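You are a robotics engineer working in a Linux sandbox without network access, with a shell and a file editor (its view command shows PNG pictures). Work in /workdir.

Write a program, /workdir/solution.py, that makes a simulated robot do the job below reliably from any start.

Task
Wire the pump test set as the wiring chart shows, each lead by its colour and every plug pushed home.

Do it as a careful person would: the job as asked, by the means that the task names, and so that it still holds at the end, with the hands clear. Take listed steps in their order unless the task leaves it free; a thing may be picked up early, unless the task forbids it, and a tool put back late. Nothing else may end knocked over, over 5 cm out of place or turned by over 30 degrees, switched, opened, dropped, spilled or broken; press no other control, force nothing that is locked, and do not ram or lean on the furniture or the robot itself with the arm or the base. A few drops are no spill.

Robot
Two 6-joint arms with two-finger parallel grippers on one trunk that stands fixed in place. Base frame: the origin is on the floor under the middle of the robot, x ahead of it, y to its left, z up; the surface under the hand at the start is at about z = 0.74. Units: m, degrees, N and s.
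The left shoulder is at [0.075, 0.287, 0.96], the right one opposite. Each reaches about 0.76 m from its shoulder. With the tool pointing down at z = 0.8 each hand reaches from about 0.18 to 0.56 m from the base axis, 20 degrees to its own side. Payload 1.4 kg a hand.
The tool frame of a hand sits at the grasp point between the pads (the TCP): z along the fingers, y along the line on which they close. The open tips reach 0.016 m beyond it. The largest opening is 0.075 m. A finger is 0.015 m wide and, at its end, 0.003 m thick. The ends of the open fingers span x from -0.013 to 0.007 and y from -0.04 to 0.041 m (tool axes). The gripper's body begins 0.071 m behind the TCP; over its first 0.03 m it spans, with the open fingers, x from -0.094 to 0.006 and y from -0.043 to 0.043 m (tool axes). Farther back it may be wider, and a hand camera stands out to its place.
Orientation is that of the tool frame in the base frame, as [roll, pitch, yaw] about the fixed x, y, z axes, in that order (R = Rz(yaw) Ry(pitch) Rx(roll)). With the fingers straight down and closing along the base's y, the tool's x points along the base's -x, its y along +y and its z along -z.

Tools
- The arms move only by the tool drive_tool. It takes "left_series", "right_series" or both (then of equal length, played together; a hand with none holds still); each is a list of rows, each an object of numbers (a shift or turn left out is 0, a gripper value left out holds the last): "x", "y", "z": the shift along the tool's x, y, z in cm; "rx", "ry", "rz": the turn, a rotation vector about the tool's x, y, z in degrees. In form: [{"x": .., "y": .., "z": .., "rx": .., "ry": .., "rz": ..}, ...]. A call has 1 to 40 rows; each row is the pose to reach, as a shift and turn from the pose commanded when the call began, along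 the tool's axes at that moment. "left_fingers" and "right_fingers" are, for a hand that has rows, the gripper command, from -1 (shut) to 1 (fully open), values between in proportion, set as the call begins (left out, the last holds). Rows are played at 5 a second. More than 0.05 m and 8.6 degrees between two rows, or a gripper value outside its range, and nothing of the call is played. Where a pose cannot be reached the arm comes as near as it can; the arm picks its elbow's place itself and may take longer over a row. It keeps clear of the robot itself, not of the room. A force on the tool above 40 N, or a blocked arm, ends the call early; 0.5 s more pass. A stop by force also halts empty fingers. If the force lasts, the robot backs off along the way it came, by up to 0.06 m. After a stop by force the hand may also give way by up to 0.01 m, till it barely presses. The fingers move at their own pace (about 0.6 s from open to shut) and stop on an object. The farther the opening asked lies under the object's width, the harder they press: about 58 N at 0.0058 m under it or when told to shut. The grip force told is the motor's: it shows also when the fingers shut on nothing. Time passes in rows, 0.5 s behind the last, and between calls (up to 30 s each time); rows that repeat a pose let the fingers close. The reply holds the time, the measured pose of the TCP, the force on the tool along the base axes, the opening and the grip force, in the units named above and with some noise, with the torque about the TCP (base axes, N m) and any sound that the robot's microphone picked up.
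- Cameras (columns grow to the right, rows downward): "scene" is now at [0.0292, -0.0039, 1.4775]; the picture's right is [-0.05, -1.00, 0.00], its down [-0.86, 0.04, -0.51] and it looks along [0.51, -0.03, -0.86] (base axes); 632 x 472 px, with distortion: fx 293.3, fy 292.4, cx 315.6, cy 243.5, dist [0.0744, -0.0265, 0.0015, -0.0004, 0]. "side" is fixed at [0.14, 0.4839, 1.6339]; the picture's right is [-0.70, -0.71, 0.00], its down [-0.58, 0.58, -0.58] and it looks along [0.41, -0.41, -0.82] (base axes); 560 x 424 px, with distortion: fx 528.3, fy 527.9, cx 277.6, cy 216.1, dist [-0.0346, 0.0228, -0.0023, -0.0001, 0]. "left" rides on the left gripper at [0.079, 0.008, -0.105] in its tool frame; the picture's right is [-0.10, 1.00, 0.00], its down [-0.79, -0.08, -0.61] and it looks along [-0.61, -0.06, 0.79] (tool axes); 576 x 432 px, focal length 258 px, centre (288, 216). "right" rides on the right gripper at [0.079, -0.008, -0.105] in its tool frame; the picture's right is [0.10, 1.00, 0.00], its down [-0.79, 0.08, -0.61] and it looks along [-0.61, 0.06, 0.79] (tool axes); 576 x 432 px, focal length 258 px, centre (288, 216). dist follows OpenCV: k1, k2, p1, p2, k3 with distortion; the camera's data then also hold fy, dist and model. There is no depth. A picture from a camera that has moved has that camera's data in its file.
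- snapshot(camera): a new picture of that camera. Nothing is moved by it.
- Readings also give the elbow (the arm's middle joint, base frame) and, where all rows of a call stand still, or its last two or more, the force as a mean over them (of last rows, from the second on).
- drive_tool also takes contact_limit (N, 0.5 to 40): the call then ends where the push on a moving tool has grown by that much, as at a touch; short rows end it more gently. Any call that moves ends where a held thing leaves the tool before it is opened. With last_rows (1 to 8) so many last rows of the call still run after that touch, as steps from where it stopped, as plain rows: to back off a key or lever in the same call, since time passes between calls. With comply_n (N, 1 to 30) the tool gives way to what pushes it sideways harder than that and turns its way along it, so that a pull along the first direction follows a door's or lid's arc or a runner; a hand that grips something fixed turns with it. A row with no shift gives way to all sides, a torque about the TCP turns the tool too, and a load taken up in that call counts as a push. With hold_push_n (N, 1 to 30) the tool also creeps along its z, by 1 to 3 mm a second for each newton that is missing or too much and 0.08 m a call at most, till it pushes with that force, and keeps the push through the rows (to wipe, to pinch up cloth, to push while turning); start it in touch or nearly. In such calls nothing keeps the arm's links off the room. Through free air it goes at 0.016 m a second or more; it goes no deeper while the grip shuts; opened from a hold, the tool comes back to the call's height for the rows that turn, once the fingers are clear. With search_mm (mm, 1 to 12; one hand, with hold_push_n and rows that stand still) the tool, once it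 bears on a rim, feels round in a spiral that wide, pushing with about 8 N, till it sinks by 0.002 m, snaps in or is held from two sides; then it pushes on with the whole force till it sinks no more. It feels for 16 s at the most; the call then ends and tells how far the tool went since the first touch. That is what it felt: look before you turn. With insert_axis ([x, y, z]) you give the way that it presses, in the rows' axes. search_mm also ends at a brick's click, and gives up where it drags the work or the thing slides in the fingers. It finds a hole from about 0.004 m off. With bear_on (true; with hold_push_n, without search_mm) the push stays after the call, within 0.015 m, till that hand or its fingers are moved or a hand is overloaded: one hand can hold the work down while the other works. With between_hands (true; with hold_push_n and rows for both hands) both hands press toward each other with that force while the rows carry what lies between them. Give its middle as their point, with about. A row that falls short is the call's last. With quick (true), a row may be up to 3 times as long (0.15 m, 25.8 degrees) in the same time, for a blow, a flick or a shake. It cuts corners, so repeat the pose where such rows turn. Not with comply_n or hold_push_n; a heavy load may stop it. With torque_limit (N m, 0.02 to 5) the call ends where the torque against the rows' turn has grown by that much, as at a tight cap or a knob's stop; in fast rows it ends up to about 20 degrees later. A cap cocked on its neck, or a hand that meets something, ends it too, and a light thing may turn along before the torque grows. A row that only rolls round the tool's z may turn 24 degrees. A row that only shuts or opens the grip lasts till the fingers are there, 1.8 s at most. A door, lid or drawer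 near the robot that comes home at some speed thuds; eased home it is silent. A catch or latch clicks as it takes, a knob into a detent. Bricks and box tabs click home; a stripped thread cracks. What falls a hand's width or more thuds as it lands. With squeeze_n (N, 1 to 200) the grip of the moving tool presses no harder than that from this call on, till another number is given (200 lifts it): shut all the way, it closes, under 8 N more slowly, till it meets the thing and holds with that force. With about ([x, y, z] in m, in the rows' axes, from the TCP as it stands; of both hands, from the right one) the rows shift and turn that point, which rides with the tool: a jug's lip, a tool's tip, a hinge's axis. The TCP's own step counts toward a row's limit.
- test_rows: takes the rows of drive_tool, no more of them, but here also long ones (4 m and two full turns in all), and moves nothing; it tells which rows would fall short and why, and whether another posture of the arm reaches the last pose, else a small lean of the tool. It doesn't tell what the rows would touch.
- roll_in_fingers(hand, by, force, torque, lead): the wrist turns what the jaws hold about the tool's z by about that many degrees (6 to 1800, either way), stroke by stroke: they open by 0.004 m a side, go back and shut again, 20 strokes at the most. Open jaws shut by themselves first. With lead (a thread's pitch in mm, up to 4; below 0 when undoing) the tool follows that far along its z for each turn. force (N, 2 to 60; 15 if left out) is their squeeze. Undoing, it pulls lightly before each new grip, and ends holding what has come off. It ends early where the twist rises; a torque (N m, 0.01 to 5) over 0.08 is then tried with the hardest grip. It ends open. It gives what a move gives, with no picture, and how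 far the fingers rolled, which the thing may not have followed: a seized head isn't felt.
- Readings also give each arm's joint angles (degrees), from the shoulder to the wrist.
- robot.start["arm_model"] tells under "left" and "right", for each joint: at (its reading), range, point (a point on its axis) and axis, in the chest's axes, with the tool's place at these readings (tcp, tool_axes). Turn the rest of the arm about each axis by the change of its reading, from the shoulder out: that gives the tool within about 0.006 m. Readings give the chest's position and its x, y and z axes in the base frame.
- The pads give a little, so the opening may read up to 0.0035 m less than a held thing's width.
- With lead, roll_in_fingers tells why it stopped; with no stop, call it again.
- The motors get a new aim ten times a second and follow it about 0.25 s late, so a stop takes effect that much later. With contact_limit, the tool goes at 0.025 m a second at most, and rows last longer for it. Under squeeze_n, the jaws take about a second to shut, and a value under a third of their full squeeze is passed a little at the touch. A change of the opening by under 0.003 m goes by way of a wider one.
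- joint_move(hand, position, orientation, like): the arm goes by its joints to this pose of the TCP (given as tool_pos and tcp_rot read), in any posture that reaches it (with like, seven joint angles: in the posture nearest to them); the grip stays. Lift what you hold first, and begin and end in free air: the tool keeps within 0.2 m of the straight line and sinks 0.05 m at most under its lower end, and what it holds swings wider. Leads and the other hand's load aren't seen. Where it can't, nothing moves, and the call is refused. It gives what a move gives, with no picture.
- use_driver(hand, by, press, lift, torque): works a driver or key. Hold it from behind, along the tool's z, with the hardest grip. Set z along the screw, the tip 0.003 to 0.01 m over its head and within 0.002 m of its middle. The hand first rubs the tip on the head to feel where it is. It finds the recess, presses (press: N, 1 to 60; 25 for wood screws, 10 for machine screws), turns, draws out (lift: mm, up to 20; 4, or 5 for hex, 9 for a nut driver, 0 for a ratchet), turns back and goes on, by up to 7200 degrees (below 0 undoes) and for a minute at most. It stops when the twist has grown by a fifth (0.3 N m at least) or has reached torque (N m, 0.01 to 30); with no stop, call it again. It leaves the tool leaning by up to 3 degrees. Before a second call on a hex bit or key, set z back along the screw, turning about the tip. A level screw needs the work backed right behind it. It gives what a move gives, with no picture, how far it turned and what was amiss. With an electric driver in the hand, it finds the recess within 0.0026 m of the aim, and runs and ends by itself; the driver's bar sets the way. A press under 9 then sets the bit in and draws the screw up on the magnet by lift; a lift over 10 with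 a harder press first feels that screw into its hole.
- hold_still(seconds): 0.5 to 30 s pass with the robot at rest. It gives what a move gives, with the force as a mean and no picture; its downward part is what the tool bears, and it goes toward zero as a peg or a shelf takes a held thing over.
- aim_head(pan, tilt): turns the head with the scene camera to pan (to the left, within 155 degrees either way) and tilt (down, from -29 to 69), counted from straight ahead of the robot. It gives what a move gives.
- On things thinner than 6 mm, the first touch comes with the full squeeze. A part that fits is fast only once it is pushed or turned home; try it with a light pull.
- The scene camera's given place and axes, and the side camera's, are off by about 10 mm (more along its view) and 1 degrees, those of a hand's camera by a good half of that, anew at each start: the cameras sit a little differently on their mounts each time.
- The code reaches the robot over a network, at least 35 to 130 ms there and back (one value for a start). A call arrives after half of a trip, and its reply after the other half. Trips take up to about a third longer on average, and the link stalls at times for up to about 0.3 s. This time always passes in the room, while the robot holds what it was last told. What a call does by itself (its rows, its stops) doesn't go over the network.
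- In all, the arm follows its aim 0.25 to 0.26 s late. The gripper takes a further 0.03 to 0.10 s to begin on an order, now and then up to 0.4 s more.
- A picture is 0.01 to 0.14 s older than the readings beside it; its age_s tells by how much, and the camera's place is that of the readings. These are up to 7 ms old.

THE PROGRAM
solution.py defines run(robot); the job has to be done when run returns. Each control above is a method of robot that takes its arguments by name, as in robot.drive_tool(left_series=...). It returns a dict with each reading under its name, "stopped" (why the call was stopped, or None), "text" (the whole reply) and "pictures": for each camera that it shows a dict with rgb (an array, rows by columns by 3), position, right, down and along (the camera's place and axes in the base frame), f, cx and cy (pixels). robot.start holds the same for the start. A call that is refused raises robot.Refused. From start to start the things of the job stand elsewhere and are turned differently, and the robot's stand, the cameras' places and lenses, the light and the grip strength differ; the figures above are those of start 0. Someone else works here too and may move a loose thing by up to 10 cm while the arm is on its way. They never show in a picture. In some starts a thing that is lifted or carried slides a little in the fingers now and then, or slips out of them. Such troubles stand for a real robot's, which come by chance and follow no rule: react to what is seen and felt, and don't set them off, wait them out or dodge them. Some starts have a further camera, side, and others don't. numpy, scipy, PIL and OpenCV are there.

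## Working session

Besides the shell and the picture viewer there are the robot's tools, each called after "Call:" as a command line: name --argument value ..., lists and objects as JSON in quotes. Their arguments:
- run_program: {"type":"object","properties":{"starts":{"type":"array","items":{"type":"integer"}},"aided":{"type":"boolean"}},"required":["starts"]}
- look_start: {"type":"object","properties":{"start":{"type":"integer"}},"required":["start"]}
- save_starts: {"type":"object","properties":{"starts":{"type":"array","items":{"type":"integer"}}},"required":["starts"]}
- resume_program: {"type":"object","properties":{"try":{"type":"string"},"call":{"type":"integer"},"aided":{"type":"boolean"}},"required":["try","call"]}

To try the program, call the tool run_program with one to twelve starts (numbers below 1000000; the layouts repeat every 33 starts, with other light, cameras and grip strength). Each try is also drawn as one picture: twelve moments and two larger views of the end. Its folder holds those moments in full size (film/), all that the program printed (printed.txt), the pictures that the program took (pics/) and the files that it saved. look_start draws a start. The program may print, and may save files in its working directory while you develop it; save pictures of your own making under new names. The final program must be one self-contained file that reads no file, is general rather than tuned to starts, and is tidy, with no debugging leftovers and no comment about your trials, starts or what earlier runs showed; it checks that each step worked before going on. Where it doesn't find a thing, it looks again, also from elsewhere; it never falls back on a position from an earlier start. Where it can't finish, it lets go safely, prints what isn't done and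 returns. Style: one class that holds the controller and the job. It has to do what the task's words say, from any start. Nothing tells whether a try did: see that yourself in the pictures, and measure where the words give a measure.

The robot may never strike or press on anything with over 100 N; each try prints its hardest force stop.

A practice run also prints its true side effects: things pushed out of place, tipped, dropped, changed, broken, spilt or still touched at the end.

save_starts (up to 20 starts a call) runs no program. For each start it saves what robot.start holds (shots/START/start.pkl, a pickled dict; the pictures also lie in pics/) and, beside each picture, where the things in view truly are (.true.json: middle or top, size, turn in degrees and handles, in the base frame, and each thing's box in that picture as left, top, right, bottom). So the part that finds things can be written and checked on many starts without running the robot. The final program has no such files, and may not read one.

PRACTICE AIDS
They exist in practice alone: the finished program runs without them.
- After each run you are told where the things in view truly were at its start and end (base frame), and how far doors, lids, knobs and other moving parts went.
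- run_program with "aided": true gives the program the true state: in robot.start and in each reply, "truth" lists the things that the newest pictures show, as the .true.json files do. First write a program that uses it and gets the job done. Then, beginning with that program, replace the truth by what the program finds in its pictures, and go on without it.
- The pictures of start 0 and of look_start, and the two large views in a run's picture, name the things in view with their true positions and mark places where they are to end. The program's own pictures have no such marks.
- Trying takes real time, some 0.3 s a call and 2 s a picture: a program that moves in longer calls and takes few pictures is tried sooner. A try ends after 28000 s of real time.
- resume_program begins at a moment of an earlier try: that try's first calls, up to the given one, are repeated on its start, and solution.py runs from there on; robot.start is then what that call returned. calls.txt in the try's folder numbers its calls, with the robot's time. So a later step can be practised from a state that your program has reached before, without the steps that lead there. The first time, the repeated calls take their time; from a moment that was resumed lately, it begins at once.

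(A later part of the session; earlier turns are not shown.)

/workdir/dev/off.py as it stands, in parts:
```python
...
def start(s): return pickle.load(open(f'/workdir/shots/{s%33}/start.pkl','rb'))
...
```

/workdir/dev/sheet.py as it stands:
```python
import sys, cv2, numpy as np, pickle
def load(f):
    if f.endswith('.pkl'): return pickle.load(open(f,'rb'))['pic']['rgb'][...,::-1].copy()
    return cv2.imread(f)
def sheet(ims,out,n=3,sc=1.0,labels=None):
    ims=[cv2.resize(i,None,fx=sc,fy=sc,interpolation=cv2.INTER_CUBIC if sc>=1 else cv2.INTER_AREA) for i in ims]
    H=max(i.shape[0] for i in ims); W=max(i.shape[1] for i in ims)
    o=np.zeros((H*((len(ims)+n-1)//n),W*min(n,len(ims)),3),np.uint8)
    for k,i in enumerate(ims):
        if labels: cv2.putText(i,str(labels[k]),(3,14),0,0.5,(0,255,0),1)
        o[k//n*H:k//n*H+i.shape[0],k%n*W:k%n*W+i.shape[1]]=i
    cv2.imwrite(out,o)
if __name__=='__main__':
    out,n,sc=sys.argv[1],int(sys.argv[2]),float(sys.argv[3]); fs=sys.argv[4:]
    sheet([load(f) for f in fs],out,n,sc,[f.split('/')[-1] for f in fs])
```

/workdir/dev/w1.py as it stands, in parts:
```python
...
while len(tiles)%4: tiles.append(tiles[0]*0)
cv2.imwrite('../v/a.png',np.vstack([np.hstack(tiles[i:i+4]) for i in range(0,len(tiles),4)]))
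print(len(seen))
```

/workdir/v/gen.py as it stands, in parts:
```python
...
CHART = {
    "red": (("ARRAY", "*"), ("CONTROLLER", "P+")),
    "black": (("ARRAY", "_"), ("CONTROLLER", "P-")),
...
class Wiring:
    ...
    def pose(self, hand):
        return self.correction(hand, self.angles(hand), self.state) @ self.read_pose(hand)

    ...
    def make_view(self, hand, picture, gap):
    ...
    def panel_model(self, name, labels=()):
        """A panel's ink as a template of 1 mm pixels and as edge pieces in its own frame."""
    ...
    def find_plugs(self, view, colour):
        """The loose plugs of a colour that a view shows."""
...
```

View /workdir/v/a.png

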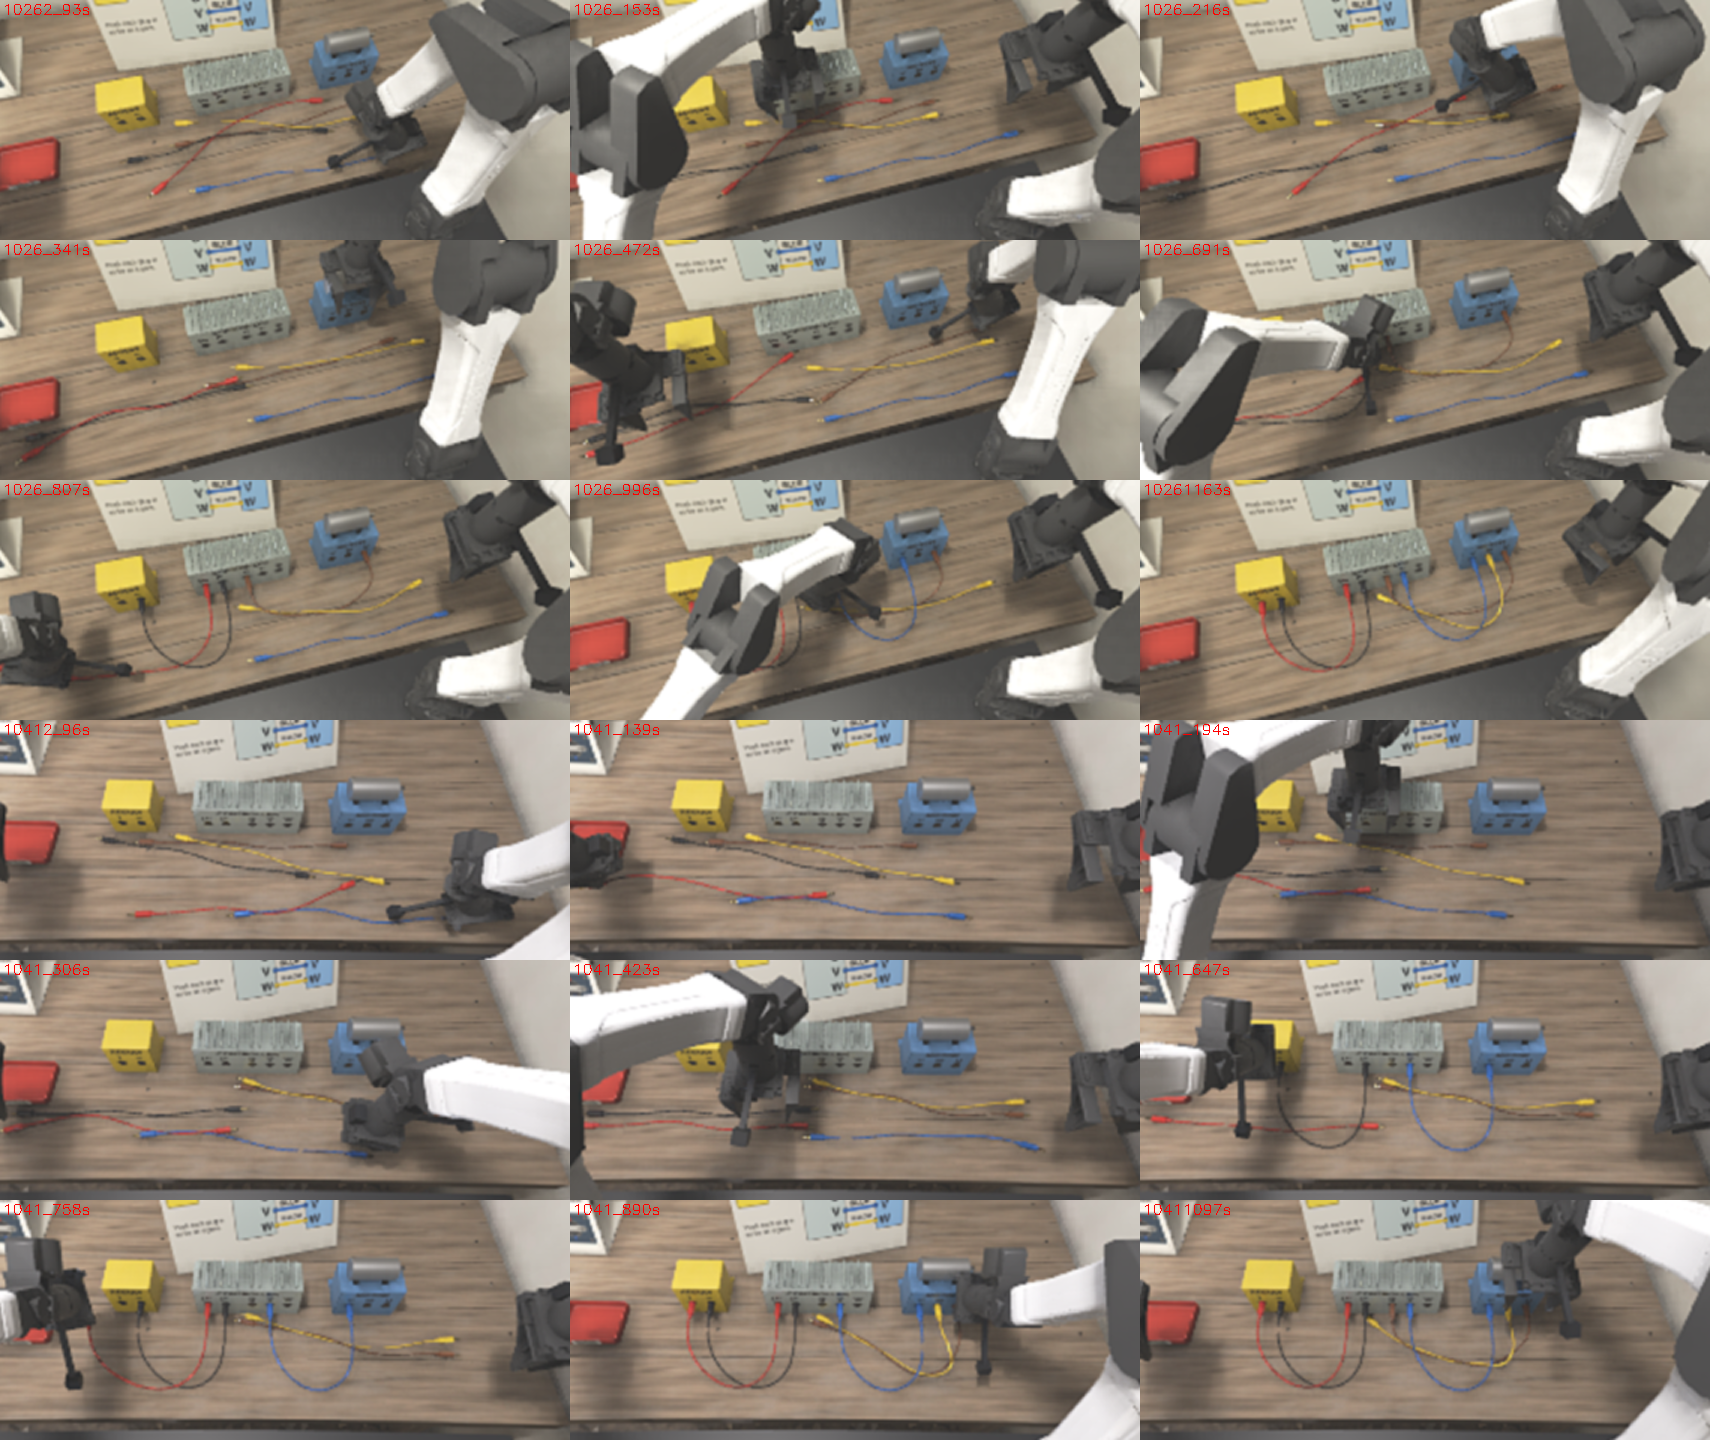

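```bash
cd /workdir; cat > dev/seq.py <<'E'
import json,glob,sys
import numpy as np
r=sys.argv[1]; t0,t1=map(float,sys.argv[2:4])
fs=sorted([f for f in glob.glob(f'/workdir/runs/{r}/pics/*.json') if '/000_' not in f],key=lambda f:int(f.split('/')[-1].split('_')[0]))
snaps=[c for c in (l.split() for l in open(f'/workdir/runs/{r}/calls.txt')) if c[3]=='snapshot']
n=0;last=None
for f,s in zip(fs,snaps):
    j=json.load(open(f)); t=float(s[1])
    if not t0<t<t1: continue
    p=np.array(j['position']);a=np.array(j['along']);d=np.array(j['down'])
    if p[2]>0.97: n+=1; continue
    if n: print('   survey',n); n=0; last=None
    tcp=p+0.131*a-0.002*d
    if last is None or np.linalg.norm((tcp-last)[:2])>0.04: print(f'{t:.0f}',f.split('/')[-1][:-5],np.round(tcp,3),'yaw',round(np.degrees(np.arctan2(a[1],a[0]))),'tilt',round(52+np.degrees(np.arcsin(a[2]))))
    last=tcp
E
python3 dev/seq.py 046_start1041 290 1100; echo; python3 dev/seq.py 046_start1026 480 1200
```

```text
   survey 3
306 241_right [ 0.264 -0.243  0.827] yaw 88 tilt 8
   survey 8
366 288_left [0.314 0.273 0.82 ] yaw 84 tilt 37
   survey 10
448 341_right [ 0.301 -0.024  0.817] yaw 91 tilt 34
468 364_right [ 0.388 -0.043  0.875] yaw 3 tilt 37
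   survey 1
515 397_right [ 0.276 -0.353  0.82 ] yaw -75 tilt 37
530 415_right [ 0.387 -0.221  0.87 ] yaw 2 tilt 35
559 434_left [0.364 0.063 0.82 ] yaw -92 tilt 36
   survey 1
611 479_left [0.333 0.382 0.822] yaw 66 tilt 37
624 494_left [0.384 0.25  0.877] yaw -4 tilt 38
652 512_left [0.418 0.026 0.83 ] yaw -91 tilt 10
   survey 2
692 546_right [ 0.432 -0.016  0.829] yaw 74 tilt 8
702 549_left [0.325 0.068 0.823] yaw -94 tilt 37
717 566_left [0.38  0.098 0.874] yaw -5 tilt 37
   survey 1
744 582_left [0.312 0.416 0.821] yaw 69 tilt 37
759 599_left [0.385 0.292 0.875] yaw -4 tilt 38
784 614_right [ 0.429 -0.02   0.817] yaw 75 tilt 34
   survey 2
811 635_right [ 0.385 -0.414  0.819] yaw -83 tilt 37
829 655_right [ 0.386 -0.264  0.869] yaw 1 tilt 35
   survey 1
857 674_right [ 0.354 -0.404  0.82 ] yaw -87 tilt 37
873 693_right [ 0.384 -0.305  0.868] yaw 1 tilt 35
   survey 1
903 712_right [ 0.421 -0.019  0.812] yaw 64 tilt 34
   survey 1
938 745_right [ 0.361 -0.029  0.812] yaw 65 tilt 34

   survey 9
533 392_right [ 0.325 -0.069  0.821] yaw 113 tilt 36
560 423_right [ 0.385 -0.048  0.877] yaw 5 tilt 38
   survey 1
588 440_right [ 0.378 -0.369  0.82 ] yaw -64 tilt 37
632 473_left [0.432 0.055 0.823] yaw -72 tilt 34
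   survey 2
666 500_left [0.331 0.039 0.818] yaw -109 tilt 35
684 519_left [0.387 0.012 0.876] yaw -5 tilt 37
   survey 1
718 541_left [0.35  0.341 0.822] yaw 63 tilt 37
740 567_left [0.382 0.2   0.869] yaw -4 tilt 35
764 581_left [0.374 0.066 0.818] yaw -70 tilt 35
   survey 1
804 613_left [0.316 0.356 0.819] yaw 74 tilt 38
819 630_left [0.386 0.242 0.872] yaw -4 tilt 36
846 644_right [ 0.267 -0.069  0.82 ] yaw 93 tilt 36
860 661_right [ 0.381 -0.087  0.875] yaw 5 tilt 37
   survey 1
899 685_right [ 0.255 -0.401  0.823] yaw -80 tilt 37
914 701_right [ 0.382 -0.269  0.878] yaw 4 tilt 37
959 731_left [ 0.402 -0.016  0.827] yaw -108 tilt 8
1040 797_right [ 0.358 -0.448  0.821] yaw -84 tilt 38
1055 814_right [ 0.38  -0.312  0.876] yaw 4 tilt 37
   survey 1
1084 829_left [ 0.41  -0.009  0.824] yaw -107 tilt 35
```

```bash
cd /workdir; sed -n 1,75p src/p3_see.py
```

```text
    # ------------------------------------------------------------------ seeing

    def look(self, hand):
        """A picture of a hand's camera with the tool's pose and a mask of the usable pixels."""
        picture = self.robot.snapshot(camera=hand)["pictures"][hand]
        return self.make_view(hand, picture, self.gap(hand))

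    @staticmethod
    def camera_pose(picture):
        pose = frame(picture["position"])
        axes = np.array([picture["right"], picture["down"], picture["along"]]).T
        pose[:3, :3] = Rotation.from_matrix(axes).as_matrix()
        return pose

    def make_view(self, hand, picture, gap):
        rgb = picture["rgb"].astype(np.float32)
        tones = np.log(np.maximum(cv2.GaussianBlur(rgb, (0, 0), 0.7) - VEIL, 6))
        view = Record(hand=hand, read=self.camera_pose(picture) @ inv(self.arms[hand].told_mount),
                      angles=self.angles(hand), focal=picture["f"], rgb=rgb,
                      centre=np.array([picture["cx"], picture["cy"]]), wood=None, grain=None,
                      dark=-np.log(rgb.mean(axis=2) + 5), chroma=-np.diff(tones, axis=2),
                      free=np.ones(rgb.shape[:2], np.float32))
        tool = self.place(view)
        view.free[:2] = view.free[-2:] = view.free[:, :2] = view.free[:, -2:] = 0
        for side in (1, -1):
            back, front = (self.finger(part, side, gap) for part in (FINGER_BACK, FINGER_FRONT))
            self.blank(view, carry(tool, np.r_[back[:3], front[:4]]))
            self.blank(view, carry(tool, np.r_[back[2:], front[3:]]))
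        body = np.array(list(product((0.008, -0.09), (-0.046, 0.046), (-0.058, -0.11))))
        self.blank(view, carry(tool, body))
        return view

    def place(self, view):
        """Set a view's tool and camera poses by the present calibration."""
        view.tool = self.correction(view.hand, view.angles, self.state) @ view.read
        view.eye = view.tool @ self.arms[view.hand].mount
        return view.tool

    @staticmethod
    def finger(points, side, gap):
        return (points + [0, gap / 2, 0]) * [1, side, 1]

    @staticmethod
    def blank(view, points):
        """Mark the pixels behind a convex thing as unusable."""
        hull = cv2.convexHull(np.clip(project(view, points), -9e3, 9e3).round().astype(np.int32))
        cv2.fillConvexPoly(view.free, hull, 0)
        cv2.polylines(view.free, [hull], True, 0, 4)

    @staticmethod
    def edge_pixels(view, pose, edges):
        """The middles and outward normals, in the picture, of a model's edge pieces."""
        start, end = (project(view, carry(pose, points)) for points in edges)
        along = (end - start) / np.maximum(norm(end - start, axis=1, keepdims=True), 1e-6)
        return (start + end) / 2, along[:, ::-1] * [1, -1]

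    def fit(self, view, edges, pose, cov, reaches, contrast, masked=True, guess=None):
        """Refine a pose so that the outline of a dark model lies on the picture's edges.

        pose and cov are what is known beforehand; a seventh unknown is how blur swells the outline.
        Returns the new pose, its covariance, and the share of the outline that has found its edge.
        """
        known, pose = pose, pose if guess is None else guess
        weight = np.zeros((7, 7))
        weight[:6, :6], weight[6, 6] = inv(cov), 1 / 0.4 ** 2
        for reach in reaches:
            pixels, normals = self.edge_pixels(view, pose, edges)
            steps = np.arange(-reach - 1, reach + 1.01, 0.25)
            lines = pixels[:, None] + steps[:, None] * normals[:, None]
            profile = sample(view.dark, lines)
            fall, steps = profile[:, :-8] - profile[:, 8:], steps[4:-4]
            best = np.argmax(fall * (1 - 0.4 * (steps / reach) ** 2), axis=1)
            peak = fall[np.arange(len(best)), best]
            near = np.abs(steps - steps[best, None]) <= 1.25
            crest = np.maximum(fall - 0.6 * peak[:, None], 0) * near + 1e-9
```

```bash
cd /workdir/dev; cat > raw.py <<'E'
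"""views from runs without logs (uncalibrated)"""
from off import *
import json
def world(s,c,face,done=()):
    g=load(); w=g['W'](start(s)); R=g['Record']; P=g['PANELS']
    for name,y,lab in (("ARRAY",c+0.26,("*","_")),("CONTROLLER",c,P["CONTROLLER"][2]),("MOTOR",c-0.27,("V","W","U"))):
        b=w.boxes[name]=w.panel_model(name,lab); w.state[b.slot[:2]]=face,y
    for colour,ends in g['CHART'].items():
        for name,label in ends:
            b=w.boxes[name]; w.sockets.append(R(colour=colour,box=b,label=label,done=colour in done or (colour,name[0]) in done,out=0,y=P[name][1][list(b.labels).index(label)]))
    return g,w
def rawview(w,f,gap=0.075):
    j=json.load(open(f[:-4]+'.json')); j['rgb']=cv2.imread(f)[...,::-1].copy()
    return w.make_view('left' if 'left' in f else 'right',j,gap)
def surveys(r,lo,hi):
    fs=sorted([f for f in glob.glob(f'/workdir/runs/{r}/pics/*.png') if '/000_' not in f and 'scene' not in f],key=lambda f:int(f.split('/')[-1].split('_')[0]))
    return [(f,j['position']) for f in fs for j in [json.load(open(f[:-4]+'.json'))] if lo<=int(f.split('/')[-1].split('_')[0])<=hi and j['position'][2]>0.97]
E
cat > w3.py <<'E'
from raw import *
ims=[]
for r,s,c,rng in (('046_start1041',1041,0.01,((300,340),(780,830))),('046_start1026',1026,-0.04,((360,440),(820,880)))):
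    g,w=world(s,c,0.46)
    for lo,hi in rng:
      k=0
      for f,p in surveys(r,lo,hi):
        if abs(p[1]-c)>0.15: continue
        v=rawview(w,f); out=[f'{col}[{q.pose[0,3]*1e3:.0f} {q.pose[1,3]*1e3:.0f} y{g["heading"](q.pose):.0f}]{q.clear:.2f}' for col in ('yellow','brown') for q in w.find_plugs(v,col) if q.clear>0.6]
        print(f[-14:],np.round(p[:2],2),*out); k+=1
        if k<4: ims.append(cv2.resize(cv2.rotate(cv2.imread(f),cv2.ROTATE_180)[130:400,60:540],None,fx=1,fy=1)); cv2.putText(ims[-1],f[-14:],(2,14),0,.5,(0,0,255))
while len(ims)%3: ims.append(ims[0]*0)
cv2.imwrite('../v/a.png',np.vstack([np.hstack(ims[i:i+3]) for i in range(0,len(ims),3)]))
E
python3 w3.py
```

```text
s/313_left.png [0.27 0.06] yellow[437 14 y70]1.40 yellow[421 -12 y71]0.72 yellow[398 -104 y83]0.60 yellow[416 -18 y76]0.61 brown[419 22 y80]1.32
/322_right.png [0.26 0.  ] yellow[439 8 y66]1.45 yellow[439 8 y65]1.42 yellow[410 -75 y-105]0.69 brown[422 19 y83]1.38 brown[422 19 y83]1.38
s/325_left.png [0.32 0.11] yellow[437 14 y68]1.54 yellow[463 212 y-97]0.78 yellow[422 -9 y71]0.77 brown[419 25 y80]1.49 brown[417 19 y82]1.01
s/328_left.png [0.2  0.11]
/333_right.png [ 0.32 -0.05] yellow[437 11 y69]1.59 yellow[394 -100 y89]0.78 yellow[400 -65 y-118]0.66 brown[422 21 y78]1.51 brown[421 21 y80]1.51
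/335_right.png [ 0.21 -0.04] yellow[398 -122 y-101]0.77 yellow[395 -87 y-116]0.83 brown[423 17 y77]1.41
/781_right.png [ 0.22 -0.07] yellow[339 -140 y-110]0.64 brown[374 -44 y-135]0.73
s/788_left.png [0.32 0.08] yellow[441 56 y49]1.20 yellow[459 222 y-132]0.61 brown[472 -17 y-2]1.33 brown[459 -16 y-2]0.83
s/790_left.png [0.2  0.08] yellow[361 -42 y-126]0.87
/809_right.png [ 0.33 -0.02] yellow[443 51 y48]1.53 yellow[436 44 y48]0.99 yellow[326 -225 y-95]0.87 brown[474 -5 y-0]1.38 brown[461 -4 y2]0.95
/815_right.png [0.29 0.  ] yellow[445 50 y48]1.51 yellow[338 -143 y-108]0.85 brown[482 -10 y-0]1.52 brown[482 -10 y0]1.51 brown[346 -85 y-118]0.66 brown[400 -18 y-169]0.70
/819_right.png [ 0.32 -0.05] yellow[441 50 y48]1.52 yellow[441 50 y48]1.52 brown[477 -2 y-2]1.38 brown[467 -0 y0]0.96
/822_right.png [ 0.33 -0.07] yellow[442 48 y49]1.49 yellow[435 41 y48]0.80 yellow[361 -54 y73]0.94 yellow[352 -69 y78]0.78 brown[476 -0 y-2]1.46 brown[461 1 y1]0.92
/824_right.png [ 0.21 -0.07] yellow[353 -91 y70]0.72 brown[370 -50 y-133]0.75
s/829_left.png [0.32 0.08] yellow[441 55 y50]1.20 brown[470 -14 y1]1.57 brown[459 -16 y-2]0.89
/369_right.png [ 0.32 -0.05] yellow[410 -6 y74]1.59 yellow[410 -6 y74]1.60 brown[317 -25 y112]1.59 brown[317 -25 y112]1.61
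s/372_left.png [0.32 0.06] yellow[400 -9 y69]1.59 yellow[469 170 y-95]0.82 brown[305 -21 y106]1.57 brown[305 -21 y106]1.57
s/375_left.png [0.2  0.06] yellow[400 -14 y68]1.11 brown[308 -26 y106]1.39
/380_right.png [ 0.32 -0.1 ] yellow[408 -7 y73]1.56 yellow[408 -7 y73]1.56 brown[315 -26 y112]1.52 brown[315 -25 y111]1.54
/382_right.png [ 0.21 -0.1 ] yellow[408 -2 y72]1.41 yellow[368 -160 y86]0.69 yellow[375 -152 y-92]0.78 yellow[380 -86 y-111]0.66 brown[317 -20 y110]1.46 brown[317 -20 y109]1.46
/826_right.png [ 0.32 -0.03] yellow[417 -8 y72]1.52 yellow[417 -8 y72]1.53 brown[489 -45 y4]1.28 brown[426 -52 y-178]0.69 brown[386 -96 y60]0.80
/877_right.png [ 0.32 -0.04] yellow[441 -13 y53]1.59 yellow[378 -96 y59]0.86 brown[486 -43 y5]1.17 brown[426 -44 y172]1.02
/879_right.png [ 0.33 -0.1 ] yellow[439 -14 y53]1.36 yellow[438 -14 y54]1.36 yellow[387 -94 y54]0.74 brown[484 -37 y3]1.41
```

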